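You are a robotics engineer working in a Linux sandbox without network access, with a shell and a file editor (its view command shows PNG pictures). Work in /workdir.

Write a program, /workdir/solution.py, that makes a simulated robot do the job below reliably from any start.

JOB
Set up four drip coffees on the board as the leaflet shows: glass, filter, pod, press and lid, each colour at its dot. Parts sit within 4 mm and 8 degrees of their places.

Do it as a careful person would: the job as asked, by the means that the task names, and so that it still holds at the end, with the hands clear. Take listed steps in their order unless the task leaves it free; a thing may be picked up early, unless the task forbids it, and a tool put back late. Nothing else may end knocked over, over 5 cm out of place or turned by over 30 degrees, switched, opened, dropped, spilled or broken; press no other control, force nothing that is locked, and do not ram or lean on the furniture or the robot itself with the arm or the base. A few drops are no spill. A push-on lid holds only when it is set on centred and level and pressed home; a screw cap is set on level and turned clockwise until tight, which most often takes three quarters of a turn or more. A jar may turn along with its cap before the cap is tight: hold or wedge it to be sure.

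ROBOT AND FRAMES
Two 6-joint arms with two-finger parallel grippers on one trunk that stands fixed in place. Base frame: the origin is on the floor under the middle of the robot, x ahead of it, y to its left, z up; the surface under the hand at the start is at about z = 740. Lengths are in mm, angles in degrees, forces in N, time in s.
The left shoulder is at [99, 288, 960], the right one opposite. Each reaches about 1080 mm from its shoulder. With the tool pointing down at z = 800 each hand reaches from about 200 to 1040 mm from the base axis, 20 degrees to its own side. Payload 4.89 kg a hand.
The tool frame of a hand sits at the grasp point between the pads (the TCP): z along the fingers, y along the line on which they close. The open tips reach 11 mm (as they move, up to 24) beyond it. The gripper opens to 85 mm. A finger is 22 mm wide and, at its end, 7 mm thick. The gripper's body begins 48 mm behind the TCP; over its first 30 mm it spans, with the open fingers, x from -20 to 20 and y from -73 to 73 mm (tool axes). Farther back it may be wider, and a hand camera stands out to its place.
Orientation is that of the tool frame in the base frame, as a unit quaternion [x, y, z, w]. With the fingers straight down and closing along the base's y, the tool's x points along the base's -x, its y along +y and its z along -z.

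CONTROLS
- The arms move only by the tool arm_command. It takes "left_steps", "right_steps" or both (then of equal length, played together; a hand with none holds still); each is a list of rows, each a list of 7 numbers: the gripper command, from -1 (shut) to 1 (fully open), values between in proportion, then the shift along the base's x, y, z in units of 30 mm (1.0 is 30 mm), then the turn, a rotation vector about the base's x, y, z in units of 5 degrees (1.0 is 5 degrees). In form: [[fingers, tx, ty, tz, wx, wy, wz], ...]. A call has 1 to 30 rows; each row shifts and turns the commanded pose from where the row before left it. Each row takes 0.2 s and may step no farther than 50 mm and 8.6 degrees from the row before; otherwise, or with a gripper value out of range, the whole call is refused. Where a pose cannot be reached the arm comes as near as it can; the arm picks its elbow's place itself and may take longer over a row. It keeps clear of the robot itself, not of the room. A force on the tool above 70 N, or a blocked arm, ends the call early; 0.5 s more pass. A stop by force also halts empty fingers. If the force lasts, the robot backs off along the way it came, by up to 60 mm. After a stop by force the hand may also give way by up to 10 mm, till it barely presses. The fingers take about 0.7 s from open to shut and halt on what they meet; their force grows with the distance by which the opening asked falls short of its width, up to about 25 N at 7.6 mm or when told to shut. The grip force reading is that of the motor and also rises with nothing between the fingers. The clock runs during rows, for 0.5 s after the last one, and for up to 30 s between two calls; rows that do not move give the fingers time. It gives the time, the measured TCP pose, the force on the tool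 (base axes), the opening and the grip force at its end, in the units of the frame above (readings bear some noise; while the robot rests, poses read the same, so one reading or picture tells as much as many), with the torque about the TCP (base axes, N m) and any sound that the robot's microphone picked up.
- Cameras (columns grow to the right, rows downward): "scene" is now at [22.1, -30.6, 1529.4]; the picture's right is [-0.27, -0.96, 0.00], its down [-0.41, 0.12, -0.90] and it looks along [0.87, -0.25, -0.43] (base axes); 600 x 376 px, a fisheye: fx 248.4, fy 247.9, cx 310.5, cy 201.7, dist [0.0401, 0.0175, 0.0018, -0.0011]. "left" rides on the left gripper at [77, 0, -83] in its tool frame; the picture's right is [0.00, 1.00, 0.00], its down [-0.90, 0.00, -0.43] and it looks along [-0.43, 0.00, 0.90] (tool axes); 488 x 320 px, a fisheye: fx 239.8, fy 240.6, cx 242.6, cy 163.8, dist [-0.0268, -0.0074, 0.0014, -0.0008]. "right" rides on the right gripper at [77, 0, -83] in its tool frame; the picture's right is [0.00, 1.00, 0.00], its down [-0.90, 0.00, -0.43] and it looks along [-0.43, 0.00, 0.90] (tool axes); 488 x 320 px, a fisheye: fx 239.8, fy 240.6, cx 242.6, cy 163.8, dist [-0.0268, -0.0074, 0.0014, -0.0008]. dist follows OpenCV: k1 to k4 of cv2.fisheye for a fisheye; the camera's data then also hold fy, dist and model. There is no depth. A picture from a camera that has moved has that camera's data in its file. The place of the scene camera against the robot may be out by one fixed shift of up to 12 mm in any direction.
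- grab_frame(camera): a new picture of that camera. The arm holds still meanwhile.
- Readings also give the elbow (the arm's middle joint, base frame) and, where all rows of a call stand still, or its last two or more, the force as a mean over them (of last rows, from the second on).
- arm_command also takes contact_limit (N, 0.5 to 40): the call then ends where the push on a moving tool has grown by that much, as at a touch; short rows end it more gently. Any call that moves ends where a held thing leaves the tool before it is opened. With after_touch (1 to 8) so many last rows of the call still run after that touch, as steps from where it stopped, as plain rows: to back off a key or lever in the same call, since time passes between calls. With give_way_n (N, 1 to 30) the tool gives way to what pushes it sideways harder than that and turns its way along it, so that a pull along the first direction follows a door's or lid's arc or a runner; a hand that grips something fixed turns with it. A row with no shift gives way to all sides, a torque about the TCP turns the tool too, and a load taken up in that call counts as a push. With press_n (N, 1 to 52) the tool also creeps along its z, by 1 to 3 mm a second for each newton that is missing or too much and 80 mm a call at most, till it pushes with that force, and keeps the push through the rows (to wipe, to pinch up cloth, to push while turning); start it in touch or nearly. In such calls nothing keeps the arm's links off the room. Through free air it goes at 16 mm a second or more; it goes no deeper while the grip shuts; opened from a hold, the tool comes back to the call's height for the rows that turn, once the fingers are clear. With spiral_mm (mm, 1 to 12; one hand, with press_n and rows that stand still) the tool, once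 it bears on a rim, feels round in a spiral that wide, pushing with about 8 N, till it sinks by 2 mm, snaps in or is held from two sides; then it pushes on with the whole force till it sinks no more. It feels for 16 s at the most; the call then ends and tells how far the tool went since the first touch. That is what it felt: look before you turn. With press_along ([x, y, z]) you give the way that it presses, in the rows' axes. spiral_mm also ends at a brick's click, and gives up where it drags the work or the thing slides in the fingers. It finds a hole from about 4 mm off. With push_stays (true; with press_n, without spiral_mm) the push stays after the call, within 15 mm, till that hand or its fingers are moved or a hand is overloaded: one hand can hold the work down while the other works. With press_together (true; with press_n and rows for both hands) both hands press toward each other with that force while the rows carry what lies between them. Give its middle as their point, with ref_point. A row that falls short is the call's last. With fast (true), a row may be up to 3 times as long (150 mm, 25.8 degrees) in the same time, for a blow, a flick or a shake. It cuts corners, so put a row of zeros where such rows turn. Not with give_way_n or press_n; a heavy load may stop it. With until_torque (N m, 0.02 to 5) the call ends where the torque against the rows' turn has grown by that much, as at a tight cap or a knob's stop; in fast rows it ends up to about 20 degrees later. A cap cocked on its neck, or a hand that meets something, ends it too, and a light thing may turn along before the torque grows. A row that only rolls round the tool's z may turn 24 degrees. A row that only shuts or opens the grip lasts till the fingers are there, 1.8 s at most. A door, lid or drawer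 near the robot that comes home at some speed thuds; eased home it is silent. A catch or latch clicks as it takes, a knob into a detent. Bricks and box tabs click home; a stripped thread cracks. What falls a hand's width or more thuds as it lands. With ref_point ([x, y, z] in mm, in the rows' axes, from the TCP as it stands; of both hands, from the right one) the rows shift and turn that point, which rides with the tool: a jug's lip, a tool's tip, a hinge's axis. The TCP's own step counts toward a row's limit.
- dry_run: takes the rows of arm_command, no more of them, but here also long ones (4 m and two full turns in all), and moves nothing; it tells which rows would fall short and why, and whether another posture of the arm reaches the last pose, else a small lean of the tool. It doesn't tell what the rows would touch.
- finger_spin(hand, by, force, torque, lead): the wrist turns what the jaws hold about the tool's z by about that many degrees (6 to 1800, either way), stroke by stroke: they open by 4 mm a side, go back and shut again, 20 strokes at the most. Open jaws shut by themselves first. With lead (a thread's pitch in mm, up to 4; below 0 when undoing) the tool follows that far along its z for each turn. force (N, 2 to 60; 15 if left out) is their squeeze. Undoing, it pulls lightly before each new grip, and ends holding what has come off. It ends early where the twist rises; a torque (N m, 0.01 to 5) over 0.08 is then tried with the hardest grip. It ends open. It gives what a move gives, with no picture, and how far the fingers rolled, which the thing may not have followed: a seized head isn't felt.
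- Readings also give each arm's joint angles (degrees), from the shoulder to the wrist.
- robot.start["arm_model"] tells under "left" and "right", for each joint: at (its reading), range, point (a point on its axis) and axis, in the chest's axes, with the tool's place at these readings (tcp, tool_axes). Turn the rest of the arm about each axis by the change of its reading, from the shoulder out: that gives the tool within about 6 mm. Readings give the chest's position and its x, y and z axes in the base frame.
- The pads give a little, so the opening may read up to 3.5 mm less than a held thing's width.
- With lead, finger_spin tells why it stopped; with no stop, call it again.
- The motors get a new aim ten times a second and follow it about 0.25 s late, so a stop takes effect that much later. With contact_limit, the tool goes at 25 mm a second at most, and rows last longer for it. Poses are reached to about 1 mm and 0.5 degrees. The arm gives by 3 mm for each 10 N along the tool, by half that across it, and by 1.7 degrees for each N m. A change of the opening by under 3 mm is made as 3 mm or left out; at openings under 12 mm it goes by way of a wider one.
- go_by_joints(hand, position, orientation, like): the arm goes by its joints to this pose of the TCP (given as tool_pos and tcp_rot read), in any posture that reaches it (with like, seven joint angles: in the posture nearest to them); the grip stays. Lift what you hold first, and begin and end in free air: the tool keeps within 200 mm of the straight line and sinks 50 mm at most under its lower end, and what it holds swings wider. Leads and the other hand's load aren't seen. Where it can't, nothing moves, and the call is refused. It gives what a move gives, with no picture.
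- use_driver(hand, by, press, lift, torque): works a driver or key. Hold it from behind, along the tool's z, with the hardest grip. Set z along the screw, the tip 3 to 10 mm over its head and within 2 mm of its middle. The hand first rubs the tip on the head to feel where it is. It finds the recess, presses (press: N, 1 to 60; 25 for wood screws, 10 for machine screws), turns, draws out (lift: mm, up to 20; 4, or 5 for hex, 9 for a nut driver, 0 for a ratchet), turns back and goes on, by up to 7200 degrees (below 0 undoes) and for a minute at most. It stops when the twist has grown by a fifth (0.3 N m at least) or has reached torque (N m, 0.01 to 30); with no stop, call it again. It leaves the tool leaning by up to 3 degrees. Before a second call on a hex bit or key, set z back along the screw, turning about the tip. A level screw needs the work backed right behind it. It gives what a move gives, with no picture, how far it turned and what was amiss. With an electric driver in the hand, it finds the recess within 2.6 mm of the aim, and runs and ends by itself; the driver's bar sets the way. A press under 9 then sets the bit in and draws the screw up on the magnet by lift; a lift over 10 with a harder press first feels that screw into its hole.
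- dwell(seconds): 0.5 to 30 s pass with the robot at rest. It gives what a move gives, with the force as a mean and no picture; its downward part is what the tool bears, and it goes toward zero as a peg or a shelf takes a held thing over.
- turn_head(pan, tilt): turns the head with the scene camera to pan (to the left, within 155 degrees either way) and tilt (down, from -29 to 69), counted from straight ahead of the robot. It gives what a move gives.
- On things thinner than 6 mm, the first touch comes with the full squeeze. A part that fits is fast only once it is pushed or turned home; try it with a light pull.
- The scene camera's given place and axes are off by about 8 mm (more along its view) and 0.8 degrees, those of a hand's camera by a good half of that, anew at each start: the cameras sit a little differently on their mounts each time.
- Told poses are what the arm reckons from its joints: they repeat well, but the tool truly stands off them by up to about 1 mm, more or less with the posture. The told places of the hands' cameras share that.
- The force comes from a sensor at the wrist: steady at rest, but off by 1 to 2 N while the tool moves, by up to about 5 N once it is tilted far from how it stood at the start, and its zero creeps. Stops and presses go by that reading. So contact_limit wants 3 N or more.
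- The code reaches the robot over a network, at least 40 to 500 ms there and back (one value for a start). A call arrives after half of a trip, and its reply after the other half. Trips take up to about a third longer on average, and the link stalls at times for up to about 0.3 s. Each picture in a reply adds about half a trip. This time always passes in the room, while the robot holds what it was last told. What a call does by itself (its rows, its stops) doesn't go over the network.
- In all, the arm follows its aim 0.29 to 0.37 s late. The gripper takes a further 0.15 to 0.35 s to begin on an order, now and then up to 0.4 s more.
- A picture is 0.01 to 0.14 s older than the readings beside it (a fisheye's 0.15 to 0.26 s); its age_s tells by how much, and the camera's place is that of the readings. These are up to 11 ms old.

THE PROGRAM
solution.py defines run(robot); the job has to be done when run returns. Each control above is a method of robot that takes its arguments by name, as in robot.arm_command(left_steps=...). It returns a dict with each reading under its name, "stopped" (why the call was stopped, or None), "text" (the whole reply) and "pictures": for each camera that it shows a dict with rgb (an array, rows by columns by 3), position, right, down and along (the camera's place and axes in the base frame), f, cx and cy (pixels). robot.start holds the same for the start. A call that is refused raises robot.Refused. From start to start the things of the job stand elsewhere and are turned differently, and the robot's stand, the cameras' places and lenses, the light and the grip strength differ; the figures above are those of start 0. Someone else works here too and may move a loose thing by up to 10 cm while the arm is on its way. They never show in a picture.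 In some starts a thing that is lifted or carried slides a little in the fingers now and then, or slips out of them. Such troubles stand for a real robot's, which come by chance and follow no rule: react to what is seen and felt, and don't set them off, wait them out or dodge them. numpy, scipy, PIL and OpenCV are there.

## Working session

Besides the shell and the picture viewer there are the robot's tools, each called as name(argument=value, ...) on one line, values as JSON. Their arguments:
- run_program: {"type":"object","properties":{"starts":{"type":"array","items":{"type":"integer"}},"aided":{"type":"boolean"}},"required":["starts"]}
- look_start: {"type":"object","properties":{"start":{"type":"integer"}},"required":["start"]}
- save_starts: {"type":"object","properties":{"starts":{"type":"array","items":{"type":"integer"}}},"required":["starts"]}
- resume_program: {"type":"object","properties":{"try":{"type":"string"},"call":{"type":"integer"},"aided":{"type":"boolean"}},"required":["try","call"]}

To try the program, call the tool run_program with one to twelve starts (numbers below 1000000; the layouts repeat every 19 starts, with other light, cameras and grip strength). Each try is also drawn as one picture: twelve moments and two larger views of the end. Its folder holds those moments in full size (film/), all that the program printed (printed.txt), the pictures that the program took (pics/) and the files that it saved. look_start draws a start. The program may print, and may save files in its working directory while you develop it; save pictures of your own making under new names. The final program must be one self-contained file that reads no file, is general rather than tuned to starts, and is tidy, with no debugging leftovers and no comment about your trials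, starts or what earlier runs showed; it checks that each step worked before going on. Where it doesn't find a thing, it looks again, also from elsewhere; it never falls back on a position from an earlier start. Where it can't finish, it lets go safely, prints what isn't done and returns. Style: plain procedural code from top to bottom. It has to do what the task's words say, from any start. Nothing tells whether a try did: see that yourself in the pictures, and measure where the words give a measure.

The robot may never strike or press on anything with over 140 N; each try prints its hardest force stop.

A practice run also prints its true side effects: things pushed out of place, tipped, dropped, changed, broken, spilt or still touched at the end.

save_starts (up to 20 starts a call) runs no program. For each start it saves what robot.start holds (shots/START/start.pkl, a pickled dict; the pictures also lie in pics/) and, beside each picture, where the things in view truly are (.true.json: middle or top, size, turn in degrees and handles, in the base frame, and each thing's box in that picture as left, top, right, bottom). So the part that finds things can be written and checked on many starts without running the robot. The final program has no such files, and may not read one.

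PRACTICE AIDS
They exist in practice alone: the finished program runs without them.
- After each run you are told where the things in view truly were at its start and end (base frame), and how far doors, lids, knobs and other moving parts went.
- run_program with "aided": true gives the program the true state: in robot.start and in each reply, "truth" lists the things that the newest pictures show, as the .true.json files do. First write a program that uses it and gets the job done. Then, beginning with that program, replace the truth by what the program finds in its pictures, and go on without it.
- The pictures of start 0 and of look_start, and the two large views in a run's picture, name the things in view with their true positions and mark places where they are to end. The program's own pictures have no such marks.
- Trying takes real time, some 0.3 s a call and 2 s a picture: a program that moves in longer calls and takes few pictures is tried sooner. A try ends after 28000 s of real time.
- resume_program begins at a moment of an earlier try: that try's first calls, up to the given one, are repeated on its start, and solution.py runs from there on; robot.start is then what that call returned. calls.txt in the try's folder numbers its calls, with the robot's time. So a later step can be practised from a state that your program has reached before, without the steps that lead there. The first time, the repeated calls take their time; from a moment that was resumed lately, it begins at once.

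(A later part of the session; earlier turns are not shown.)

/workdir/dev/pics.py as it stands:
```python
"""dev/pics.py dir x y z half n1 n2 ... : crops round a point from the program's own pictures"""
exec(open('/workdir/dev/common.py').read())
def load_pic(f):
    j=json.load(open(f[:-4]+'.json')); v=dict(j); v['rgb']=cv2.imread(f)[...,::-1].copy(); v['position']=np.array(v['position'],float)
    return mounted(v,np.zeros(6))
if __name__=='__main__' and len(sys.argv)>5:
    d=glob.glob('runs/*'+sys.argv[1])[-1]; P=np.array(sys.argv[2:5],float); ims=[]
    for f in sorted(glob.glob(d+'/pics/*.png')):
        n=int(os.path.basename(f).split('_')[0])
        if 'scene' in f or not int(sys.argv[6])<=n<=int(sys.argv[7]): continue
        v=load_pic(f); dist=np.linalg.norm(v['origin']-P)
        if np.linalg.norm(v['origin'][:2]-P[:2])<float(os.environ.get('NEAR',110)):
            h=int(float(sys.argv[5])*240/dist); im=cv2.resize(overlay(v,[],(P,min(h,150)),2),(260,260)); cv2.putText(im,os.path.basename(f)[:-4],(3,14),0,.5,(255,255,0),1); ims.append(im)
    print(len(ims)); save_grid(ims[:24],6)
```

```bash
cd /workdir && ls && ls src dev && wc -l solution.py && cat src/*.py | diff - solution.py && echo same && cat dev/replay.py
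```

```text
__pycache__
dev
pics
runs
shots
solution.py
src
src_ctx4
src_ctx5
src_ctx6
src_v1
start0
view
dev:
build.sh
cal0.py
cam.py
collect_run.py
common.py
drop.py
evid.py
ex.py
fake.py
fallen.py
final_candidate.py
forget.py
lay.py
layouts.pkl
layouts.py
leaf.py
leaf_glass.py
lg.sh
lib0.py
mess.py
mont.py
moves.py
ov0.py
pics.py
prof.py
proof.py
replay.py
seat.py
seat2.py
summ.py
sv.py
t_191.py
t_191b.py
t_191c.py
t_acc.py
t_acc2.py
t_board.py
t_col.py
t_det.py
t_exs.py
t_fall.py
t_fall2.py
t_fall3.py
t_first.py
t_gap.py
t_hand.py
t_id.py
t_idall.py
t_idglass.py
t_insp.py
t_lab.py
t_lab2.py
t_lab3.py
t_leaf.py
t_lf.py
t_load.py
t_low.py
t_moved.py
t_plan.py
t_q.py
t_q2.py
t_q3.py
t_q4.py
t_room.py
t_sc.py
t_sc2.py
t_sc3.py
t_sight.py
t_tk.py
t_turn.py
t_turn2.py
tmp.py
tracer.py
wall.py
why.py

src:
a_head.py
b_motion.py
c_pictures.py
d_board.py
e_parts.py
f_plan.py
g_job.py
1608 solution.py
same
import sys; A=sys.argv[1:]; sys.argv=sys.argv[:1]
exec(open('/workdir/dev/pics.py').read())
BO={0:(753,50),1:(803,0),2:(703,50),3:(703,-100),4:(653,0),5:(653,-100),6:(653,-50),7:(653,-50),8:(653,0),9:(753,-50),10:(753,50),11:(653,-100),12:(653,0),13:(653,50),14:(653,-100),15:(653,-50),16:(703,50),17:(753,-100),18:(653,0)}
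def raw(d):
    out=[]
    for f in sorted(glob.glob(d+'/pics/*.png'),key=lambda f:int(os.path.basename(f).split('_')[0]))[:130]:
        n=int(os.path.basename(f).split('_')[0])
        if 'scene' in f or n==0: continue
        j=json.load(open(f[:-4]+'.json')); r,dn,al=(np.array(j[k]) for k in('right','down','along'))
        ax=Rotation.from_matrix(np.column_stack([-.9*dn-.43*al,r,-.43*dn+.9*al])).as_matrix(); c=np.array(j['position'])
        out.append(dict(j,rgb=cv2.imread(f)[...,::-1].copy(),position=c,hand='left' if 'left' in f else 'right',tool=c-ax@CAMERA_AT,axes=ax,opening=85.0,id=n))
    return out
def first(d):
    """replays the calibration of a final-build run; gives close views, survey views, the later ones"""
    R=raw(d); k=[i for i,v in enumerate(R) if np.linalg.norm(v['position']-(500,460,1055))<8][0]
    for h in HANDS: arms[h]={'mount':np.zeros(6)}
    board=np.array([*BO[int(d[-3:])%19],0.]); world.clear(); world.update(middle=board[1],loose=[],stacks=[[],[],[],[]],supposed={},bumps=[],board=board)
    V=[prepared(v) for v in R[:k]]
    for h in HANDS: arms[h]['mount']=fit_mount([v for v in V if v['hand']==h],board)[1]
    V=[prepared(v) for v in R[:k+24]]
    for h in HANDS: arms[h]['table']=table_colour([v for v in V[:k] if v['hand']==h])
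    world['leaflet']=find_leaflet(V[k:k+12],board)
    return V[k-4:k],V[k:k+12],V[k+12:]
def glasses(views,n=8):
    low,high=table_area(); grid,sc=outline_scores(views,low,high); out=[]
    for votes,place in peaks(sc['glass'],grid,20.,0.12)[:40]:
        if (place>=low).all() and (place<=high).all() and not on_board(place,15.) and part_colour(views,dict(kind='glass',foot=np.append(place,TABLE_Z),axis=UP)):
            out.append((place.round().astype(int).tolist(),round(votes,2),round(float(table_share(views,place)),2),round(float(best_match(nearest_views(views,place),'glass',np.append(place,TABLE_Z),UP,3.,1.)[0]),2)))
    return out[:n]
```

```bash
cd /workdir && cat src/a_head.py src/e_parts.py
```

```text
"""Set up four drip coffees: glasses, filters, pods, presses and lids, in the leaflet's order.

Lengths are in mm and angles in degrees, in the robot's base frame, unless noted.
"""
import itertools

import cv2
import numpy as np
from scipy.ndimage import gaussian_filter1d, maximum_filter
from scipy.optimize import least_squares, linear_sum_assignment
from scipy.spatial import Delaunay
from scipy.spatial.transform import Rotation, Slerp

HANDS = {"left": 1, "right": -1}
UP = np.array([0.0, 0.0, 1.0])
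# The table's height, its corners around the board, and how far from its middle the room is free to either side.
TABLE_Z, TABLE_CORNERS, FREE_ASIDE = 740.0, ((-245.0, -655.0), (490.0, 655.0)), 835.0
CAMERA_AT = np.array([77.0, 0.0, -83.0])
CAMERA_ALONG = np.array([-0.43, 0.0, 0.90])
SHOULDER = np.array([60.0, 420.0, 960.0])
WRIST_BEHIND, WRIST_ASIDE, WRIST_LINK = 242.0, 134.0, 100.0
MOST_REACH, MOST_STRETCH, MOST_ROLL = 1100.0, 805.0, 166.0

BOARD_TOP, BOARD_MIDDLE, BOARD_HALF = 18.5, -8.0, (58.0, 203.0)
RING_PITCH, RING_RADIUS, RING_TOP = 98.0, 32.45, 30.0
DOT_AHEAD, DOT_RADIUS = 52.1, 10.4
LEAFLET_HALF, LEAFLET_RIDGE, LEAFLET_LEAN = 207.0, 133.0, 25.0

MOST_ROUNDS, MOST_SETBACKS = 80, 12
STEPS = ("glass", "filter", "pod", "press", "lid")
HUES = {"red": 355.0, "yellow": 42.0, "green": 140.0, "blue": 218.0}

# Each part is round. Its body is made of cones (lower radius, upper radius, bottom, top), the widest first.
BODIES = {
    "glass": [(27.5, 29.8, 0.0, 85.4)],
    "filter": [(40.6, 40.6, 7.0, 8.3), (26.0, 26.0, 0.0, 7.0), (28.0, 28.0, 8.3, 62.7)],
    "pod": [(23.6, 23.6, 0.0, 19.0)],
    "press": [(24.3, 24.3, 0.0, 5.0), (5.8, 5.8, 20.0, 34.3)],
    "lid": [(29.7, 29.7, 7.0, 9.5), (24.2, 24.2, 0.0, 7.0), (7.4, 7.4, 14.0, 28.4)],
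}
# Seen upright from above, its outline is made of (radius, height, points of that circle, kind of edge).
OUTLINES = {
    "glass": [(28.9, 85.4, "all", "light line"), (27.5, 1.5, "near", "fall")]
             + [(27.5 + 0.03 * z, z, "sides", "fall") for z in (10.0, 20.0, 30.0, 40.0, 50.0, 60.0)],
    "filter": [(40.55, 8.3, "all", "step"), (28.05, 62.7, "far", "step"), (26.95, 62.9, "near", "step")]
              + [(28.0, z, "sides", "step") for z in (30.0, 40.0, 50.0)],
    "pod": [(12.7, 19.3, "all", "step"), (5.5, 19.1, "all", "step"), (24.0, 4.0, "near", "step"),
            (22.8, 18.0, "far", "step")],
    "press": [(24.25, 5.0, "all", "step"), (4.95, 34.3, "all", "step"), (5.8, 27.0, "sides", "step"),
              (19.25, 5.0, "all", "holes"), (12.8, 5.0, "all", "holes")],
    "lid": [(29.7, 9.0, "all", "step"), (7.5, 14.5, "near", "step"), (7.3, 28.3, "far", "step"),
            (7.5, 21.0, "sides", "step")],
}
# How well a picture has to match that outline, or that of any fallen part, for the part to count as seen.
LEAST_MATCH = {"glass": 0.42, "filter": 0.55, "pod": 0.5, "press": 0.4, "lid": 0.55, "fallen": 0.4}
# The same for close views of a part that is being searched for.
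LEAST_FIND = {"glass": 0.45, "filter": 0.56, "pod": 0.52, "press": 0.42, "lid": 0.49}
# From under this height a camera can confirm an upright glass's place, but not better it; the match that it needs.
LOW_EYE, LOW_EYE_MATCH = 135.0, 0.35
# The tilts at which a part can come to rest after a fall.
RESTS = {"glass": (88.4, 180.0), "filter": (103.0, 180.0), "pod": (90.0, 180.0), "press": (122.0,), "lid": (138.5,)}
# Heights of its foot over the table: where it meets the rim of the part below, and where it comes to rest.
ENTRIES = {"glass": 30.0, "filter": 103.3, "pod": 158.0, "press": 158.0, "lid": 158.0}
SEATS = {"glass": 18.1, "filter": 96.1, "pod": 105.0, "press": 123.1, "lid": 151.5}
# How it is held: the width there, the height of the fingertips over its foot, how far from the tips
# its axis crosses the pads, the openings to come with and to let go with, and the most the hand may lean.
GRIPS = {
    "glass": dict(width=59.2, tips=52.0, inset=15.0, come=82.0, leave=74.0, lean=36),
    "filter": dict(width=55.8, tips=30.0, inset=15.0, come=78.0, leave=70.0, lean=36),
    "pod": dict(width=48.3, tips=7.0, inset=4.0, come=68.0, leave=60.0, lean=24),
    "press": dict(width=11.9, tips=19.0, inset=6.5, come=40.0, leave=19.0, lean=18),
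    "lid": dict(width=15.0, tips=14.0, inset=6.0, come=42.0, leave=30.0, lean=30),
}
# A fallen part is held across its axis: the height over its foot and the width there,
# for a hand that comes from its top and for one that comes from its foot.
SIDE_GRIPS = {
    "glass": ((55.0, 58.5), (30.0, 57.0)),
    "filter": ((40.0, 55.8), (7.6, 81.2)),
    "pod": ((10.0, 47.5), (3.5, 47.8)),
    "press": ((2.5, 48.5), (2.5, 48.5)),
    "lid": ((8.0, 59.4), (8.0, 59.4)),
}
# The greatest tilt from which it settles upright when it is let go on the table.
SAFE_TILTS = {"glass": 8.0, "filter": 18.0, "pod": 45.0, "press": 50.0, "lid": 54.0}

arms = {}
world = {}


# ---------------------------------------------------------------- finding the parts

LEAST_VOTES = {"glass": 0.25, "filter": 0.5, "pod": 0.5, "press": 0.3, "lid": 0.5}
# The circle (radius, height) on which an upright part shows its colour.
COLOUR_RINGS = {"glass": (15, 45), "filter": (22, 45), "pod": (18, 18.5), "press": (16, 3), "lid": (20, 10)}


def stands(part):
    return part["axis"][2] > 0.9


def least_match(part):
    return LEAST_MATCH[part["kind"] if stands(part) else "fallen"]


def bearings(radius, which, distance, spacing):
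    """Angles (radians) of a circle's points, counted from the direction of the camera."""
    if which == "sides":
        angle = np.arccos(np.minimum(radius / distance, 1.0))
        return [angle, -angle]
    count = 2 * max(int(np.pi * radius / spacing), 4)
    angles = (np.arange(count) + 0.5) * 2 * np.pi / count - np.pi
    return [a for a in angles if which == "all" or (which == "near") == (abs(a) < np.pi / 2)]


def in_sight(kind, radius, height, angle, distance, eye_height):
    """Whether the part's own core leaves this point of its outline in sight."""
    _, core, _, top = BODIES[kind][-1]
    if radius <= core + 1.0:
        return np.ones(np.broadcast(angle, distance).shape, bool)
    x, y = radius * np.cos(angle), radius * np.sin(angle)
    dx, dy = distance - x, -y
    below_top = (top - height) / max(eye_height - height, 1.0)
    share = np.clip(-(x * dx + y * dy) / (dx * dx + dy * dy + 1e-6), 0.0, below_top)
    return np.hypot(x + share * dx, y + share * dy) > core + 1.5


def edge_field(view, grid, z, look_for):
    """The sought edges on the plane z, as terms (constant, cosine, sine) of their direction, and where it is clear."""
    def slope(image, dx, dy):
        return cv2.Sobel(image, -1, dy, dx, ksize=3, scale=0.125 * (dx + dy))

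    pixels = plane_pixels(view, grid, z)
    image = cv2.GaussianBlur(sample(view["log"], pixels), (0, 0), 0.8)
    if look_for == "step":
        gx, gy, add = slope(image, 1, 0), slope(image, 0, 1), np.ones(3, np.float32)
        xx, yy, xy = (gx * gx) @ add, (gy * gy) @ add, (gx * gy) @ add
        terms = np.dstack([0 * xx, xx - yy, 2 * xy]) / (xx + yy + 2e-4)[..., None]
    else:
        grey = image @ np.float32(LINE_COLOURS["light line"])
        gx, gy = slope(grey, 1, 0), slope(grey, 0, 1)
        if look_for == "fall":
            terms = np.dstack([0 * gx, -gx, -gy]) / np.sqrt(gx * gx + gy * gy + 1e-4)[..., None]
        else:
            xx, yy, xy = slope(grey, 2, 0), slope(grey, 0, 2), slope(grey, 1, 1)
            size = np.sqrt(xx * xx + yy * yy + 2 * xy * xy + 0.5 * (gx * gx + gy * gy) + 1e-4)
            terms = -np.dstack([(xx + yy) / 2, (xx - yy) / 2, xy]) / size[..., None]
    return np.dstack([terms, np.ones_like(terms[..., 0])]) * is_clear(view, pixels)[..., None]


def clutter_vote(view, grid, z):
    """For each grid point: how much more detail shows close to it than around it, and the share in sight."""
    grey = cv2.GaussianBlur(view["log"].mean(2), (0, 0), 0.7)
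    detail = cv2.GaussianBlur((grey - cv2.GaussianBlur(grey, (0, 0), 2.0)) ** 2, (0, 0), 1.5)
    pixels = plane_pixels(view, grid, z)
    clear = np.float32(is_clear(view, pixels))
    busy = clear * sample(detail / (detail + 2e-4), pixels)
    distance = np.hypot(*np.mgrid[-24:25, -24:25]) * (grid[1, 0, 0] - grid[0, 0, 0])
    inner, outer = (np.float32(zone / zone.sum()) for zone in (distance < 22.0, abs(distance - 40.0) < 6.0))
    seen = cv2.filter2D(clear, -1, inner)
    around = cv2.filter2D(busy, -1, outer) / (cv2.filter2D(clear, -1, outer) + 0.01)
    return cv2.filter2D(busy, -1, inner) - seen * around, seen


def outline_votes(view, grid, foot):
    """For each kind and grid point: the summed fit of the edges to its outline, and the share in sight."""
    cell, votes = grid[1, 0, 0] - grid[0, 0, 0], {"clutter": clutter_vote(view, grid, foot + 3.0)}
    towards = view["origin"][:2].astype(np.float32) - grid
    distance = np.hypot(towards[..., 0], towards[..., 1]) + np.float32(1e-3)
    heading = np.arctan2(towards[..., 1], towards[..., 0])
    rows, columns = np.indices(distance.shape, np.float32)
    for kind in STEPS:
        fit, seen, count = np.zeros_like(distance), np.zeros_like(distance), 0
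        for radius, height, which, look_for in (curve for curve in OUTLINES[kind] if curve[3] != "holes"):
            field, span = edge_field(view, grid, foot + height, look_for), np.float32(radius / cell)
            for angle in np.float32(bearings(radius, which, distance, 9.0)):
                c, s = np.cos(heading + angle), np.sin(heading + angle)
                terms = cv2.remap(field, columns + span * s, rows + span * c, cv2.INTER_LINEAR)
                if look_for != "fall":
                    c, s = c * c - s * s, 2 * c * s
                shown = in_sight(kind, radius, height, angle, distance, float(view["origin"][2] - foot))
                fit += shown * (terms[..., 0] + terms[..., 1] * c + terms[..., 2] * s)
                seen += shown * terms[..., 3]
                count += 1
        votes[kind] = fit / count, seen / count
    return votes


def outline_scores(views, low, high, foot=TABLE_Z):
    """How well a part of each kind would match the views at each point of a grid; near views count most."""
    cell, border = 2.0, 44.0
    grid = ground_grid(np.subtract(low, border), np.add(high, border), cell)
    sums = {kind: np.zeros((2,) + grid.shape[:2], np.float32) for kind in STEPS + ("clutter",)}
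    for view in views:
        first = np.maximum((view["origin"][:2] - 420.0 - grid[0, 0]) / cell, 0).astype(int)
        last = np.maximum((view["origin"][:2] + 420.0 - grid[0, 0]) / cell, 0).astype(int)
        window = np.s_[first[0]:last[0], first[1]:last[1]]
        if min(grid[window].shape[:2]) < 30:
            continue
        slant = np.linalg.norm(grid[window] - view["origin"][:2], axis=2) / (view["origin"][2] - foot)
        for kind, vote in outline_votes(view, grid[window], foot).items():
            sums[kind][(slice(None),) + window] += np.array(vote) / (1 + slant ** 2)
    scores = {kind: fit / (seen + 0.15) for kind, (fit, seen) in sums.items()}
    scores["press"] = (scores["press"] + scores["clutter"]) / 2
    return grid, scores


def colours_at(views, points, most=3):
    """The colours of the points, from the nearest views in which they are clear."""
    colours = np.zeros((0, 3))
    for view in sorted(views, key=lambda v: np.linalg.norm(v["origin"] - points[0])):
        if len(colours) < most * len(points):
            pixels = project(view, points)
            colours = np.concatenate([colours, sample(view["rgb"], pixels)[is_clear(view, pixels)]])
    return colours


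def colour_at(views, points):
    """Median hue (degrees), saturation and brightness of the points in the views, or None if none is in sight."""
    colours = colours_at(views, points)
    return cv2.cvtColor(np.float32([[np.median(colours, 0)]]), cv2.COLOR_RGB2HSV)[0, 0] if len(colours) else None


def hue_gap(hue, name):
    return abs((hue - HUES[name] + 180) % 360 - 180)


def hue_name(hue):
    return min(HUES, key=lambda name: hue_gap(hue, name))


def shows_label(view, part, height):
    """Whether the middle of the part's face at this height is dark in the green channel, as the label of a pod is."""
    label, rim = (colours_at([view], part_circle(part["foot"], part["axis"], radius, height)) for radius in (9.0, 18.0))
    return min(len(label), len(rim)) > 0 and label[:, 1].mean() < 0.8 * rim[:, 1].mean()


def right_way_up(views, pod):
    """Whether the pod's face that is best in sight bears the label if it is the top, and none if it is the bottom."""
    views = nearest_views(views, pod["foot"])
    eyes = np.array([view["origin"] - middle(pod) for view in views])
    facings = eyes @ pod["axis"] / np.linalg.norm(eyes, axis=1)
    best = abs(facings).argmax()
    return shows_label(views[best], pod, 18.5 if facings[best] > 0 else 0.5) == (facings[best] > 0)


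def part_colour(views, part):
    """The part's colour name ("plain" for kinds that have none), or None if its colours don't fit the kind."""
    kind = part["kind"]
    radius, height = COLOUR_RINGS[kind] if stands(part) else (17.0, SIDE_GRIPS[kind][0][0])
    body = colour_at(views, part_circle(part["foot"], part["axis"], radius, height))
    if body is None:
        return None
    hue, saturation, _ = body
    if kind in ("filter", "lid"):
        return hue_name(hue) if saturation > 0.42 else None
    tinted = kind != "glass" and part["foot"][2] > TABLE_Z + SEATS["filter"]  # by the filter around it
    if tinted:
        fits = saturation < 0.75 if kind == "pod" else saturation < 0.6 and not shows_label(views[0], part, height)
    elif kind == "pod":
        fits = hue_name(hue) == "yellow" and 0.12 < saturation < 0.58 and right_way_up(views, part)
    else:
        fits = saturation < 0.33
    return "plain" if fits else None


def on_board(place, margin):
    offset = np.array(board_axes(world["board"])) @ (place - world["board"][:2]) - (BOARD_MIDDLE, 0.0)
    return (abs(offset) < np.add(BOARD_HALF, margin)).all()


def table_area():
    """The corners of the table's top, as far as the arms reach."""
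    return np.minimum(world["board"][:2] + TABLE_CORNERS, MOST_REACH)


def table_colour(views):
    """The table's colour in one camera's views, taken from around the board."""
    points = circles([world["board"][:2]], TABLE_Z, 240.0, 60)[0]
    return np.median(colours_at(views, points, len(views)), 0)


def table_share(views, place):
    """How much of the ground around a place looks like the table."""
    shares = []
    for view in nearest_views(views, place, 4):
        colours = colours_at([view], circles([place], TABLE_Z, 48.0, 24)[0])
        ratios = np.log((colours + 20) / (arms[view["hand"]]["table"] + 20))
        shares += list((abs(ratios.mean(1)) < 0.25) & (abs(ratios[:, 0] - ratios[:, 2]) < 0.06))
    return np.mean(shares) if shares else 0.0


def nearest_views(views, place, count=3):
    """The views that have this place in sight from nearest by."""
    point = np.append(place[:2], TABLE_Z)[None]
    in_view = [view for view in views if is_clear(view, project(view, point))[0]] or views
    return sorted(in_view, key=lambda view: np.linalg.norm(view["origin"][:2] - place[:2]))[:count]


def best_match(views, kind, foot, axis, reach, cell):
    """The best match of such a part on a level grid around this foot, and the foot that gives it."""
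    steps = np.arange(-reach, reach + cell / 2, cell)
    feet = foot + np.array([(x, y, 0.0) for x in steps for y in steps])
    scores = match(views, kind, feet, axis)
    return scores.max(), feet[scores.argmax()]


def standing_parts(views):
    """The parts that seem to stand on the table, the clearest first."""
    low, high = table_area()
    grid, scores = outline_scores(views, low, high)
    candidates = []
    for kind, least in LEAST_VOTES.items():
        for votes, place in peaks(scores[kind], grid, 20.0, least)[:40]:
            if (place >= low).all() and (place <= high).all() and not on_board(place, 15.0):
                colour = part_colour(views, dict(kind=kind, foot=np.append(place, TABLE_Z), axis=UP))
                votes *= min(1.0, table_share(views, place) + 0.3) if kind in ("glass", "press") else 1.0
                if colour and votes > least:
                    score, foot = best_match(nearest_views(views, place), kind, np.append(place, TABLE_Z), UP, 3.0, 1.0)
                    if score > LEAST_MATCH[kind]:
                        candidates.append(dict(kind=kind, colour=colour, foot=foot, axis=UP, score=(score + votes) / 2))
    parts = []
    for part in sorted(candidates, key=lambda p: -p["score"]):
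        if all(np.linalg.norm(part["foot"] - p["foot"]) > BODIES[part["kind"]][0][1] + BODIES[p["kind"]][0][1] - 10.0
               for p in parts):
            parts.append(part)
    return parts


def upright_curves(kind, distance, eye_height):
    """An upright part's outline for an eye at this distance from its axis and this height over its foot.

    Each curve is (look_for, rows of radius, height and angle, whether it runs along the axis).
    """
    for radius, height, which, look_for in OUTLINES[kind]:
        overhead = which == "sides" and distance < 1.3 * radius
        edge_on = look_for == "light line" and eye_height - height < 0.3 * distance
        if not overhead and not edge_on:
            steps = (-4.0, -2.0, 0.0, 2.0, 4.0) if which == "sides" else (0.0,)
            spots = np.array([(radius, height + step, angle) for angle in bearings(radius, which, distance, 2.0)
                              for step in steps])
            yield look_for, spots[in_sight(kind, radius, height, spots[:, 2], distance, eye_height)], False


def fallen_curves(kind, distance, eye_height):
    """The same for a part that lies any way: the rims and the sides of its cones, as far as it doesn't hide them."""
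    rims, sides = [], []
    for low, high, bottom, top in BODIES[kind]:
        for radius, height in ((low, bottom), (high, top)):
            rims += [(radius, height, angle) for angle in bearings(radius, "all", distance, 3.0)]
        slope = (high - low) / (top - bottom)
        touch = np.arccos(np.clip((low + slope * (eye_height - bottom)) / distance, -1.0, 1.0))
        sides += [(low + slope * step, bottom + step, angle) for step in np.arange(2.0, top - bottom - 1.0, 2.0)
                  for angle in (touch, -touch) if touch > 0.3]
    for spots, lengthwise in ((rims, False), (sides, True)):
        spots = np.reshape(spots, (-1, 3))
        points = np.column_stack([spots[:, 0] * np.cos(spots[:, 2]), spots[:, 0] * np.sin(spots[:, 2]), spots[:, 1]])
        ways = (distance, 0.0, eye_height) - points
        rays = points + np.arange(0.8, 80.0, 0.8)[:, None, None] * ways / np.linalg.norm(ways, axis=1)[:, None]
        radii, heights = np.hypot(rays[..., 0], rays[..., 1]), rays[..., 2]
        hidden = [(heights > bottom) & (heights < top) & (radii < np.interp(heights, (bottom, top), (low, high)) - 0.3)
                  for low, high, bottom, top in BODIES[kind]]
        yield "step", spots[~np.any(hidden, (0, 1))], lengthwise


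def outline_template(view, kind, foot, axis):
    """The part's outline as this view sees it: a list of (offsets from the foot, tangents, look_for)."""
    eye = view["origin"] - foot
    towards = eye - (eye @ axis) * axis
    distance = np.linalg.norm(towards) + 1e-6
    template = []
    for look_for, spots, lengthwise in (upright_curves if axis[2] > 0.9 else fallen_curves)(kind, distance, eye @ axis):
        if len(spots):
            out = np.outer(np.cos(spots[:, 2]), towards) + np.outer(np.sin(spots[:, 2]), np.cross(axis, towards))
            out /= distance
            tangents = np.tile(axis, (len(out), 1)) if lengthwise else np.cross(axis, out)
            template.append((spots[:, :1] * out + np.outer(spots[:, 1], axis), tangents, look_for))
    return template


def before_leaflet(view, points):
    """Which of the points this view shows with the leaflet behind them."""
    rays = points - view["origin"]
    ground = points[:, :2] + rays[:, :2] * (points[:, 2:] - TABLE_Z) / np.maximum(-rays[:, 2:], 60.0)
    behind, along = ((ground - world["leaflet"][:2]) @ way for way in board_axes(world["leaflet"]))
    return (behind > 0.0) & (abs(along) < LEAFLET_HALF)


def match(views, kind, feet, axis):
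    """How well the views show such a part at each of these nearby feet: about 0 if not at all, 1 at best."""
    centre, fit, seen = feet.mean(0), 0.0, 0.0
    for view in views:
        edges = [(offsets + side * np.cross(tangents, axis), tangents)
                 for offsets, tangents, look_for in outline_template(view, kind, centre, axis)
                 for side in {"light line": (-0.9, 0.9), "holes": ()}.get(look_for, (0.0,))]
        offsets, tangents = map(np.concatenate, zip(*edges))
        along = project(view, centre + offsets + 0.5 * tangents) - project(view, centre + offsets)
        angle = 2 * np.arctan2(along[:, 1], along[:, 0])
        pixels = project(view, feet[:, None] + offsets)
        weights, found = is_clear(view, pixels), sample(view["edges"], pixels)
        if kind == "glass":  # it hardly shows against the leaflet's print
            weights = weights * np.where(before_leaflet(view, centre + offsets), 0.25, 1.0)
        fit += (weights * (found[..., 0] * np.cos(angle) + found[..., 1] * np.sin(angle))).sum(1)
        seen += weights.sum(1)
    return fit / np.maximum(seen, 30.0 * len(views))


def fit_part(views, kind, foot, axis, spread, reaches, frame=np.eye(3)):
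    """Fit a part's foot and axis to the views; gives them and how well it then matches.

    spread tells how far it may be off: shifts along and turns about the columns of frame (0 holds one fixed).
    """
    spread = np.array(spread, float)
    free = np.eye(6)[spread > 0] * spread
    pivot = (GRIPS[kind]["tips"] + GRIPS[kind]["inset"]) * axis
    templates = [(view, *curve) for view in views for curve in outline_template(view, kind, foot, axis)]

    def placed(v):
        change = v @ free
        turn = Rotation.from_rotvec(frame @ change[3:], degrees=True).as_matrix()
        return foot + frame @ change[:3] + pivot - turn @ pivot, turn

    def curves(v):
        at, turn = placed(v)
        return [(view, at + offsets @ turn.T, tangents @ turn.T, edge) for view, offsets, tangents, edge in templates]

    at, turn = placed(fit_curves(curves, np.zeros(len(free)), lambda v: 2.0 * v, reaches)[0])
    return at, turn @ axis, match(views, kind, at[None], turn @ axis)[0]


def sight(view, part, reach):
    """Where a view shows the part's foot, within reach of where it should be; None if it isn't there."""
    kind, foot, axis = part["kind"], part["foot"], part["axis"]
    if kind == "glass" and stands(part) and view["origin"][2] - foot[2] < LOW_EYE:
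        return foot if best_match([view], kind, foot, axis, 2.0, 1.0)[0] > LOW_EYE_MATCH else None
    score, foot = best_match([view], kind, foot, axis, reach, 1.0)
    if stands(part):
        foot, _, score = fit_part([view], kind, foot, axis, (3, 3, 0, 0, 0, 0), (3, 3, 2))
    else:  # one view can confirm a fallen part's place, but not better it
        foot = part["foot"]
    return foot if score > least_match(part) else None


def part_circle(foot, axis, radius, height, count=20):
    """Points of a circle around a part's axis."""
    frame = Rotation.align_vectors([axis], [UP])[0].as_matrix()
    return foot + circles([(0.0, 0.0)], height, radius, count)[0] @ frame.T


def blocks_of(parts):
    """Corners of convex blocks that enclose these parts."""
    return [np.concatenate([part_circle(part["foot"], part["axis"], 1.02 * radius, height)
                            for radius, height in ((low, bottom), (high, top))])
            for part in parts for low, high, bottom, top in BODIES[part["kind"]]]


# ---------------------------------------------------------------- finding parts that have fallen

def tilted(tilt, heading=0.0):
    """An axis that leans from upright towards a heading."""
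    return about_z(heading) @ (np.sin(np.radians(tilt)), 0.0, np.cos(np.radians(tilt)))


def half_length(kind):
    return BODIES[kind][-1][3] / 2


def middle(part):
    return part["foot"] + half_length(part["kind"]) * part["axis"]


def resting_foot(kind, place, axis, floor=TABLE_Z):
    """The foot of a part that rests on a floor with this axis and with its middle over this place."""
    depth = max(radius * np.hypot(*axis[:2]) - height * axis[2]
               for low, high, bottom, top in BODIES[kind] for radius, height in ((low, bottom), (high, top)))
    return np.append(place - half_length(kind) * axis[:2], floor + depth)


def known_parts():
    return world["loose"] + sum(world["stacks"], [])


def detail_map(views):
    """A grid over the table, and how much fine detail the views show on it apart from the known parts."""
    grid = ground_grid(*table_area(), 2.0)
    blocks = blocks_of(known_parts())
    total, count = np.zeros((2,) + grid.shape[:2], np.float32)
    for view in views:
        image = cv2.GaussianBlur(view["log"], (0, 0), 1.0)
        detail = ((image - cv2.GaussianBlur(image, (0, 0), 2.5)) ** 2).sum(2)
        pixels = plane_pixels(view, grid, TABLE_Z + 20.0)
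        slant = np.linalg.norm(grid - view["origin"][:2], axis=2) / (view["origin"][2] - TABLE_Z)
        weight = is_clear(without(view, blocks, 3), pixels) / (1 + slant ** 2) ** 2
        total += weight * sample(cv2.GaussianBlur(detail / (detail + 0.0016), (0, 0), 1.0), pixels)
        count += weight
    return grid, total / (count + 0.02)


def changed_places(views):
    """Places at which the views show something new that is no known part, the most striking first."""
    grid, detail = detail_map(views)
    gain = np.maximum(detail - cv2.dilate(world["background"], np.ones((3, 3), np.uint8)), 0.0)
    return [place for _, place in peaks(cv2.GaussianBlur(gain, (0, 0), 9.0), grid, 36.0, 0.05)[:10]]


def ways_of_lying(views, kind, place, floor):
    """Fits of a part of this kind near a place, in each of the ways that it can rest on this floor."""
    for tilt in (0.0, *RESTS[kind]):
        handicap = 0.1 if (kind, tilt) == ("glass", 180.0) else 0.0  # an upright glass has nearly the same outline
        axes = [tilted(tilt, heading) for heading in range(0, 360, 10 if 0.0 < tilt < 180.0 else 360)]
        rough = [(*best_match(views, kind, resting_foot(kind, place, axis, floor), axis, 36.0, 3.0), axis)
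                 for axis in axes]
        for _, foot, axis in sorted(rough, key=lambda fit: -fit[0])[:4]:
            foot, axis, score = fit_part(views, kind, foot, axis, (3, 3, 0, 0, 0, 5), (4, 3, 2))
            yield dict(kind=kind, foot=foot, axis=axis, score=score - handicap)


def ways_of_leaning(views, part):
    """Fits near this one of a part that may lean on something; they have to match clearly better to count."""
    kind, place = part["kind"], middle(part)[:2]
    starts = [(part["foot"], part["axis"])]
    for heading in range(0, 360, 60):
        axis = Rotation.from_rotvec(24.0 * tilted(90.0, heading), degrees=True).apply(part["axis"])
        starts.append((best_match(views, kind, resting_foot(kind, place, axis), axis, 16.0, 2.0)[1], axis))
    for foot, axis in starts:
        foot, axis, score = fit_part(views, kind, foot, axis, (4, 4, 4, 6, 6, 6), (9, 6, 4, 3, 2))
        if foot[2] > resting_foot(kind, place, axis)[2] - 2.0:
            yield dict(kind=kind, foot=foot, axis=axis, score=score - 0.12)


def plausible(views, part):
    """Whether the part has the colours of its kind, and lies over the table and not inside a known thing."""
    centre, (low, high) = middle(part), table_area()
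    half_thickness = min(BODIES[part["kind"]][-1][0], half_length(part["kind"]))
    clear = distances(centre, obstacles(world["supposed"].values())) > half_thickness - 20.0
    return clear and (centre[:2] > low).all() and (centre[:2] < high).all() and part_colour(views, part)


def identify(views, kinds, place):
    """The part of one of these kinds that best explains what the views show near a place, or None."""
    views = [without(view, blocks_of(known_parts())) for view in views]
    floors = {TABLE_Z + BOARD_TOP * on_board(place, margin) for margin in (-10.0, 10.0)}
    fits = [fit for kind in kinds for floor in floors for fit in ways_of_lying(views, kind, place, floor)]
    fits = sorted((fit for fit in fits if plausible(views, fit)), key=lambda fit: -fit["score"])
    fits += [fit for rough in fits[:2] for fit in ways_of_leaning(views, rough) if plausible(views, fit)]
    best = max(fits, key=lambda fit: fit["score"], default=None)
    return dict(best, colour=part_colour(views, best)) if best and best["score"] > 0.33 else None
```

```bash
cd /workdir && cat src/g_job.py
```

```text
# ---------------------------------------------------------------- looking over the table

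def other_hand(hand):
    return "left" if hand == "right" else "right"


def park(robot, hand):
    point = np.array([380.0, 520.0 * HANDS[hand], TABLE_Z + 300.0])
    return np.linalg.norm(arms[hand]["at"] - point) < 6.0 or travel(robot, hand, point, tool_axes(0.0))


def look_from(robot, x, y, lean):
    """A view by each hand, from places that mirror each other."""
    move(robot, {hand: camera_pose((x, y * side, TABLE_Z + 315.0), 0.0, lean) for hand, side in HANDS.items()})
    return [look(robot, hand) for hand in HANDS]


def find_board(robot):
    """Find the board and calibrate both cameras on it; gives the views taken, or None."""
    views, score = [], 0.0
    for x, y in ((500.0, 170.0), (660.0, 170.0), (580.0, 330.0), (720.0, 150.0), (400.0, 150.0)):
        views += look_from(robot, x, y, 0.0)
        score, board = max([spot_board(view) for view in views[-2:]] + ([(score, board)] if score else []),
                           key=lambda spot: spot[0])
        if score > 0.72 and len(views) > 2:
            break
    if score < 0.55:
        return None
    world.update(board=board, middle=board[1], leaflet=board + (200.0, 0.0, 0.0))
    (ahead, along), boards = board_axes(board), []
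    for hand, side in HANDS.items():
        park(robot, other_hand(hand))
        target = np.append(board[:2] + 50.0 * side * along - 25.0 * ahead, TABLE_Z + 190.0)
        for yaws in ((-100.0, 50.0), (-60.0, 10.0)):
            for yaw in side * np.array(yaws):
                travel(robot, hand, *camera_pose(target - 100.0 * tool_axes(yaw) @ CAMERA_ALONG, yaw, 0.0))
                views.append(look(robot, hand))
            fitted, arms[hand]["mount"], quality = fit_mount([view for view in views if view["hand"] == hand], board)
            if quality > 0.45:
                break
        else:
            return None
        boards.append(fitted)
    world["board"] = np.mean(boards, 0)
    views = [prepared(view) for view in views]
    for hand in HANDS:
        arms[hand]["table"] = table_colour([view for view in views if view["hand"] == hand])
    hues = [colour_at(views, circles([dot], TABLE_Z + BOARD_TOP, 4.0, 12)[0])[0] for dot in dot_centres(world["board"])]
    world["colours"] = min(itertools.permutations(HUES), key=lambda names: sum(map(hue_gap, hues, names)))
    return views


def wanted(part):
    """Whether the set still lacks a part of this kind and colour, and no known part is in its place."""
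    alike = sum((p["kind"], p["colour"]) == (part["kind"], part["colour"]) for p in known_parts())
    apart = all(np.linalg.norm(middle(p) - middle(part)) > 25.0 for p in world["loose"])
    return apart and alike < (4 if part["colour"] == "plain" else 1)


def lacking():
    return [kind for kind in STEPS if sum(part["kind"] == kind for part in known_parts()) < 4]


def seated(kind, slot, place):
    """The part of this kind that belongs to a ring, as it stands when it is set in over this place."""
    colour = world["colours"][slot] if kind in ("filter", "lid") else "plain"
    return dict(kind=kind, colour=colour, foot=np.append(place, TABLE_Z + SEATS[kind]), axis=UP)


def forget(part):
    world["loose"] = [other for other in world["loose"] if other is not part]


def look_over(robot, shift=0.0):
    """Views of the whole table."""
    far = min(780.0, world["board"][0] + 70.0)
    for hand in HANDS:
        arms[hand]["asked"] = 85.0
        park(robot, hand)
    places = ((500.0, 460.0, -5.0), (660.0, 460.0, 0.0), (far, 460.0, 12.0),
              (far, 170.0, 12.0), (660.0, 170.0, 0.0), (500.0, 170.0, -5.0))
    return [view for x, y, lean in places for view in look_from(robot, x - 0.5 * shift, y + shift, lean)]


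def look_closely(robot, point, slant):
    """Views of a point from close by and from different sides."""
    views = []
    for hand, at, axes in viewpoints(point, slant):
        arms[hand]["asked"] = 85.0
        park(robot, other_hand(hand))
        travel(robot, hand, at, axes)
        views.append(look(robot, hand))
    return views


def examine(robot, part):
    """Go and see how a part really lies, and list it as loose if it is there; tells whether it is."""
    world["loose"].append(part)
    views = look_closely(robot, middle(part), 17.5)
    forget(part)
    seen = identify(views, [part["kind"]], middle(part)[:2]) if views else None
    if seen and seen["score"] > LEAST_FIND[seen["kind"]] and wanted(seen):
        world["loose"].append(seen)
        return True
    return False


def find_lacking(robot, views, places):
    """Search these places, and those where parts seem to stand, for the parts that are lacking."""
    for place in places + [part["foot"][:2] for part in standing_parts(views) if wanted(part)][:6]:
        if lacking() and all(np.linalg.norm(middle(part)[:2] - place) > 20.0 for part in world["loose"]):
            part = identify(nearest_views(views, place), lacking(), place)
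            if part and wanted(part):
                examine(robot, part)


def still_there(views, part):
    near = nearest_views(views, part["foot"])
    return best_match(near, part["kind"], part["foot"], part["axis"], 2.0, 1.0)[0] > least_match(part)


def first_survey(robot, close_views):
    """Find the leaflet and the parts, and keep how the table looks without the parts."""
    views = look_over(robot)
    world["leaflet"] = find_leaflet(views, world["board"])
    for part in standing_parts(views + close_views):
        if wanted(part):
            world["loose"].append(part)
    world["background"] = detail_map(views)[1]
    corners = [part["foot"] for part in world["loose"][:16]] + list(board_marks(world["board"]))
    world["area"] = Delaunay(np.array(corners)[:, :2])
    if lacking():
        find_lacking(robot, views + look_over(robot, 110.0), [])


def search(robot, views):
    """Look for the lacking parts on the table, then on the stacks; the hands leave room for them there."""
    for slot, (stack, ring) in enumerate(zip(world["stacks"], ring_centres(world["board"]))):
        if len(stack) < len(STEPS) and wanted(seated(STEPS[len(stack)], slot, ring)):
            world["supposed"][slot] = seated(STEPS[len(stack)], slot, ring)
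    places = changed_places(views)
    find_lacking(robot, views, places)
    if lacking():
        find_lacking(robot, look_over(robot, 110.0), places)
    for slot, part in world["supposed"].items():
        if wanted(part):
            world["stacks"][slot].append(part)
            inspect(robot, slot)
    world["supposed"] = {}


def survey(robot):
    """Look over the table again: keep the parts that are still in their places, and search for the others."""
    views = look_over(robot)
    world["loose"] = [part for part in world["loose"] if still_there(views, part)]
    for slot, stack in enumerate(world["stacks"]):
        outer = [part for part in stack if part["kind"] not in ("pod", "press")]
        if outer and not still_there(views, outer[-1]):
            inspect(robot, slot)
    if lacking():
        search(robot, views)


def fit_seat(views, part):
    """Fit a part that should sit at its seat, but may sit higher and askew; gives its foot, its axis and the match."""
    kind, seat = part["kind"], part["foot"]
    fits = []
    for extra in np.linspace(0.0, ENTRIES[kind] - SEATS[kind], 4):
        foot = best_match(views, kind, seat + extra * UP, UP, 10.0, 2.0)[1]
        fits.append(fit_part(views, kind, foot, UP, (3, 3, 3, 4, 4, 0), (6, 4, 3, 2)))
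    foot, axis, score = fit_part(views, kind, seat, UP, (3, 3, 0, 0, 0, 0), (4, 3, 2))
    askew = max(fits, key=lambda fit: fit[2])
    return askew if askew[2] > score + 0.1 else (foot, axis, score)


def inspect(robot, slot):
    """Look closely at a ring: what sits well stays on its stack, what sits askew counts as loose, the rest is gone."""
    stack = world["stacks"][slot]
    views = look_closely(robot, middle(stack[-1]), 5.0)
    while stack:
        part = stack.pop()
        foot, axis, score = fit_seat(views, part)
        seen = dict(part, foot=foot, axis=axis)
        if score > LEAST_MATCH[part["kind"]] and part_colour(views, seen) == part["colour"]:
            if part["kind"] == "pod" or np.linalg.norm(foot - part["foot"]) < 4.0 and axis[2] > 0.993:
                stack.append(part)
            else:
                world["loose"].append(seen)
            return


# ---------------------------------------------------------------- taking and putting

def holding(robot, hand):
    """Whether anything stays between the fingers when they are shut."""
    set_fingers(robot, hand, 0.0)
    return arms[hand]["opening"] > 5.0


def take(robot, hand, part, axes, offset, width, come):
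    """Check that the part is still there, and grip it with the TCP at this offset from its foot.

    Gives the load, which is the part with its foot and axis in the tool's frame, or None.
    """
    arm = arms[hand]
    arm["asked"] = come
    park(robot, other_hand(hand))
    if not travel(robot, hand, within_reach(hand, part["foot"] + offset + 75.0 * UP, axes), axes):
        world["bumps"].append((part["foot"] + offset, axes[:, 1]))
        return None
    forget(part)
    foot = sight(look(robot, hand), part, 7.0)
    if foot is None:
        return None
    move(robot, {hand: (within_reach(hand, foot + offset + 70.0 * UP, axes), axes)})
    for _ in range(3):
        if foot is None:
            break
        if not feel_to(robot, hand, foot + offset, axes):
            world["bumps"].append((foot + offset, axes[:, 1]))
            break
        part["foot"] = foot
        foot = sight(look(robot, hand), part, 6.0)
        if foot is not None and np.linalg.norm(foot - part["foot"]) < 2.5:
            if holding(robot, hand) and abs(arm["opening"] - width) < 4.0:
                foot, axis = np.array([foot - arm["at"], part["axis"]]) @ arm["axes"] * (1, 0, 1)
                return dict(part, foot=foot, axis=axis / np.linalg.norm(axis))
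            set_fingers(robot, hand, come)
            break
    rise(robot, hand, 60.0)
    return None


def held(hand, load):
    """The load as a part in the base frame."""
    arm = arms[hand]
    return dict(load, foot=arm["at"] + arm["axes"] @ load["foot"], axis=arm["axes"] @ load["axis"])


def check_load(view, load):
    """See whether the part has slid up or down, or else shifted or swung in the fingers, and note how it lies now."""
    part, axes = held(view["hand"], load), view["axes"]
    kind, foot, axis = part["kind"], part["foot"], part["axis"]
    frame = np.column_stack([np.cross(axes[:, 1], UP), axes[:, 1], UP])
    feet = foot - np.outer(np.arange(-10.0, 20.0), UP)
    slid, _, score = fit_part([view], kind, feet[match([view], kind, feet, axis).argmax()], axis,
                              (0, 1, 3, 0, 0, 0), (3, 3, 2), frame)
    shifted, swung, free_score = fit_part([view], kind, slid, axis, (3, 1, 3, 0, 4, 0), (6, 4, 3, 2), frame)
    if free_score > max(score + 0.08, LEAST_MATCH[kind]):
        foot, axis = shifted, swung
    elif score > LEAST_MATCH[kind]:
        foot = slid if abs(slid[2] - foot[2]) > 2.0 else np.append(slid[:2], foot[2])
    load["foot"], load["axis"] = (foot - view["tool"]) @ axes, axis @ axes


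def find_target(view, load, slot):
    """Where the held part has to go, as this view shows it; None if that place isn't recognised."""
    stack = world["stacks"][slot]
    view = without(view, blocks_of([held(view["hand"], load)]), 4)
    if len(stack) >= 2:  # into the filter, on the side of its play that is nearer to the ring's middle
        foot = sight(view, stack[1], 4.0)
        return None if foot is None else 0.65 * foot[:2] + 0.35 * ring_centres(world["board"])[slot]
    view = without(view, blocks_of(part for part in sum(world["stacks"], []) if part["kind"] == "filter"))
    board, quality = fit_board([view], world["board"])
    return ring_centres(board)[slot] if quality > 0.42 else None


def lower(robot, hand, load, axes, place, start, end):
    """Bring the load's foot over a place, and down from one height towards another till it touches."""
    point = np.append(place, start) - axes @ load["foot"]
    if not travel(robot, hand, point, axes, load):
        return False
    point = point + np.append(place - held(hand, load)["foot"][:2], -2.0)
    move(robot, {hand: (point, axes)})
    feel_to(robot, hand, point - (start - end) * UP, axes, 4.0, 2.0)
    return True


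def upright(axes, load):
    """The tool's axes nearest to these with which the load stands upright."""
    return Rotation.from_rotvec(np.cross(axes @ load["axis"], UP)).as_matrix() @ axes


def let_go(robot, hand, opening, lift=0.0):
    if lift:
        rise(robot, hand, lift)
    set_fingers(robot, hand, opening)
    rise(robot, hand, 70.0)
    set_fingers(robot, hand, 85.0)


def sink(robot, hand):
    """Go straight down till the load touches."""
    point, axes = arms[hand]["aim"]
    feel_to(robot, hand, np.append(point[:2], TABLE_Z + 20.0), axes, 4.0)


def set_down(robot, hand, load, choices):
    """Set the held part down by the first of these choices (axes, place of its middle) that the hand gets to."""
    for axes, place in choices:
        foot = resting_foot(load["kind"], place, axes @ load["axis"])
        if lower(robot, hand, load, axes, foot[:2], foot[2] + 20.0, foot[2] - 8.0):
            break
        world["bumps"].append((foot - axes @ load["foot"], axes[:, 1]))
        if not holding(robot, hand):
            return None
    else:
        sink(robot, hand)
    part = held(hand, load)
    let_go(robot, hand, min(arms[hand]["opening"] + 15.0, 85.0))
    return part


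def put(robot, hand, load, axes, slot):
    """Carry the held part to its ring and set it in; gives it as it should now stand, or None."""
    kind = load["kind"]
    entry, rest = TABLE_Z + ENTRIES[kind], TABLE_Z + release_height(kind)
    for attempt in range(3):
        point = np.append(ring_centres(world["board"])[slot], entry) - axes @ load["foot"]
        back = (max(travel_height(hand, point, axes, load) - point[2], 45.0) + 10.0 * attempt) / axes[2, 2]
        if travel(robot, hand, point + back * axes[:, 2], axes, load):
            view = look(robot, hand)
            check_load(view, load)
            place = find_target(view, load, slot)
            if place is not None and lower(robot, hand, load, upright(axes, load), place, entry + 15.0, rest - 5.0):
                if arms[hand]["opening"] < 5.0:
                    let_go(robot, hand, 0.0)
                    return seated(kind, slot, place)
                if held(hand, load)["foot"][2] - rest < (3.5 if attempt < 2 else 10.0):
                    let_go(robot, hand, GRIPS[kind]["leave"], 1.5 if kind == "pod" else 0.0)
                    return seated(kind, slot, place)
        if not holding(robot, hand):
            break
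    return None


def carry_out(robot, carry):
    """Take a part, set it in at its ring and see that it sits there; tells whether it does."""
    hand, part, slot = carry["hand"], carry["part"], carry["slot"]
    kind, grip, stack = part["kind"], GRIPS[part["kind"]], world["stacks"][slot]
    load = take(robot, hand, part, carry["take"], hold_point(kind, 0.0, carry["take"]), grip["width"], grip["come"])
    if load is None:
        return False
    placed = put(robot, hand, load, carry["put"], slot)
    if placed is None:
        if holding(robot, hand):
            set_down(robot, hand, load, [(upright(carry["take"], load), part["foot"][:2])])
        return False
    stack.append(placed)
    view = look(robot, hand)
    foot = sight(view, placed, 6.0)
    if foot is None or np.linalg.norm(foot - placed["foot"]) > 4.0 or part_colour([view], placed) != part["colour"]:
        inspect(robot, slot)
    return len(stack) > STEPS.index(kind)


def turn_over(robot, turn):
    """Take a part, set it down as planned and see how it then lies; tells whether it is found there."""
    hand, part, width = turn["hand"], turn["part"], turn["width"]
    load = take(robot, hand, part, turn["take"], turn["offset"], width, min(width + turn["spare"], 85.0))
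    if load is None:
        return False
    part = set_down(robot, hand, load, [(turn["put"], turn["place"]), (turn["take"], middle(part)[:2])])
    return part is not None and examine(robot, part)


# ---------------------------------------------------------------- the job

def advance(robot, kind):
    """Set one part of this kind in its place, or else make one ready for that; tells whether it went as planned."""
    carry = next_carry(kind, [slot for slot, stack in enumerate(world["stacks"]) if len(stack) == STEPS.index(kind)])
    if carry:
        return carry_out(robot, carry)
    turn = next_turn(kind)
    return bool(turn) and turn_over(robot, turn)


def steps_left():
    return STEPS[min(len(stack) for stack in world["stacks"]):]


def do_job(robot):
    views = find_board(robot)
    if views is None:
        print("The board was not found.")
        return
    first_survey(robot, views[-4:])
    setbacks = 0
    for _ in range(MOST_ROUNDS):
        went_well = advance(robot, steps_left()[0])
        if not went_well or not steps_left():
            survey(robot)
        setbacks += not went_well
        if not steps_left() or setbacks == MOST_SETBACKS:
            break
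    for hand in HANDS:
        park(robot, hand)


def run(robot):
    world.update(middle=0.0, loose=[], stacks=[[], [], [], []], supposed={}, bumps=[])
    arms.update({hand: {"mount": np.zeros(6), "asked": 85.0} for hand in HANDS})
    note(robot.start)
    for arm in arms.values():
        arm["aim"] = arm["at"], arm["axes"]
    try:
        do_job(robot)
    except robot.Refused as refusal:
        print("A call was refused:", refusal)
        for hand, arm in arms.items():
            if arm["asked"] == 0.0:
                arm["aim"] = arm["at"], arm["axes"]
                sink(robot, hand)
                let_go(robot, hand, min(arm["opening"] + 15.0, 85.0))
    for slot, stack in enumerate(world["stacks"]):
        if len(stack) < len(STEPS):
            print(f"Not done at ring {slot + 1} from the right:", ", ".join(STEPS[len(stack):]))
```

```bash
cd /workdir && nproc && ls runs | tail -40 && cat runs/025_204/printed.txt | head -60
```

```text
2
020_start179
020_start180
021_start181
021_start182
021_start183
021_start184
021_start185
021_start186
021_start187
021_start188
021_start189
021_start190
021_start191
021_start192
022_start171
022_start175
022_start180
022_start181
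022_start187
022_start191
023_start171
023_start181
023_start188
023_start191
024_start162
024_start171
024_start172
024_start191
025_start193
025_start194
025_start195
025_start196
025_start197
025_start198
025_start199
025_start200
025_start201
025_start202
025_start203
025_start204cat: runs/025_204/printed.txt: No such file or directory
```

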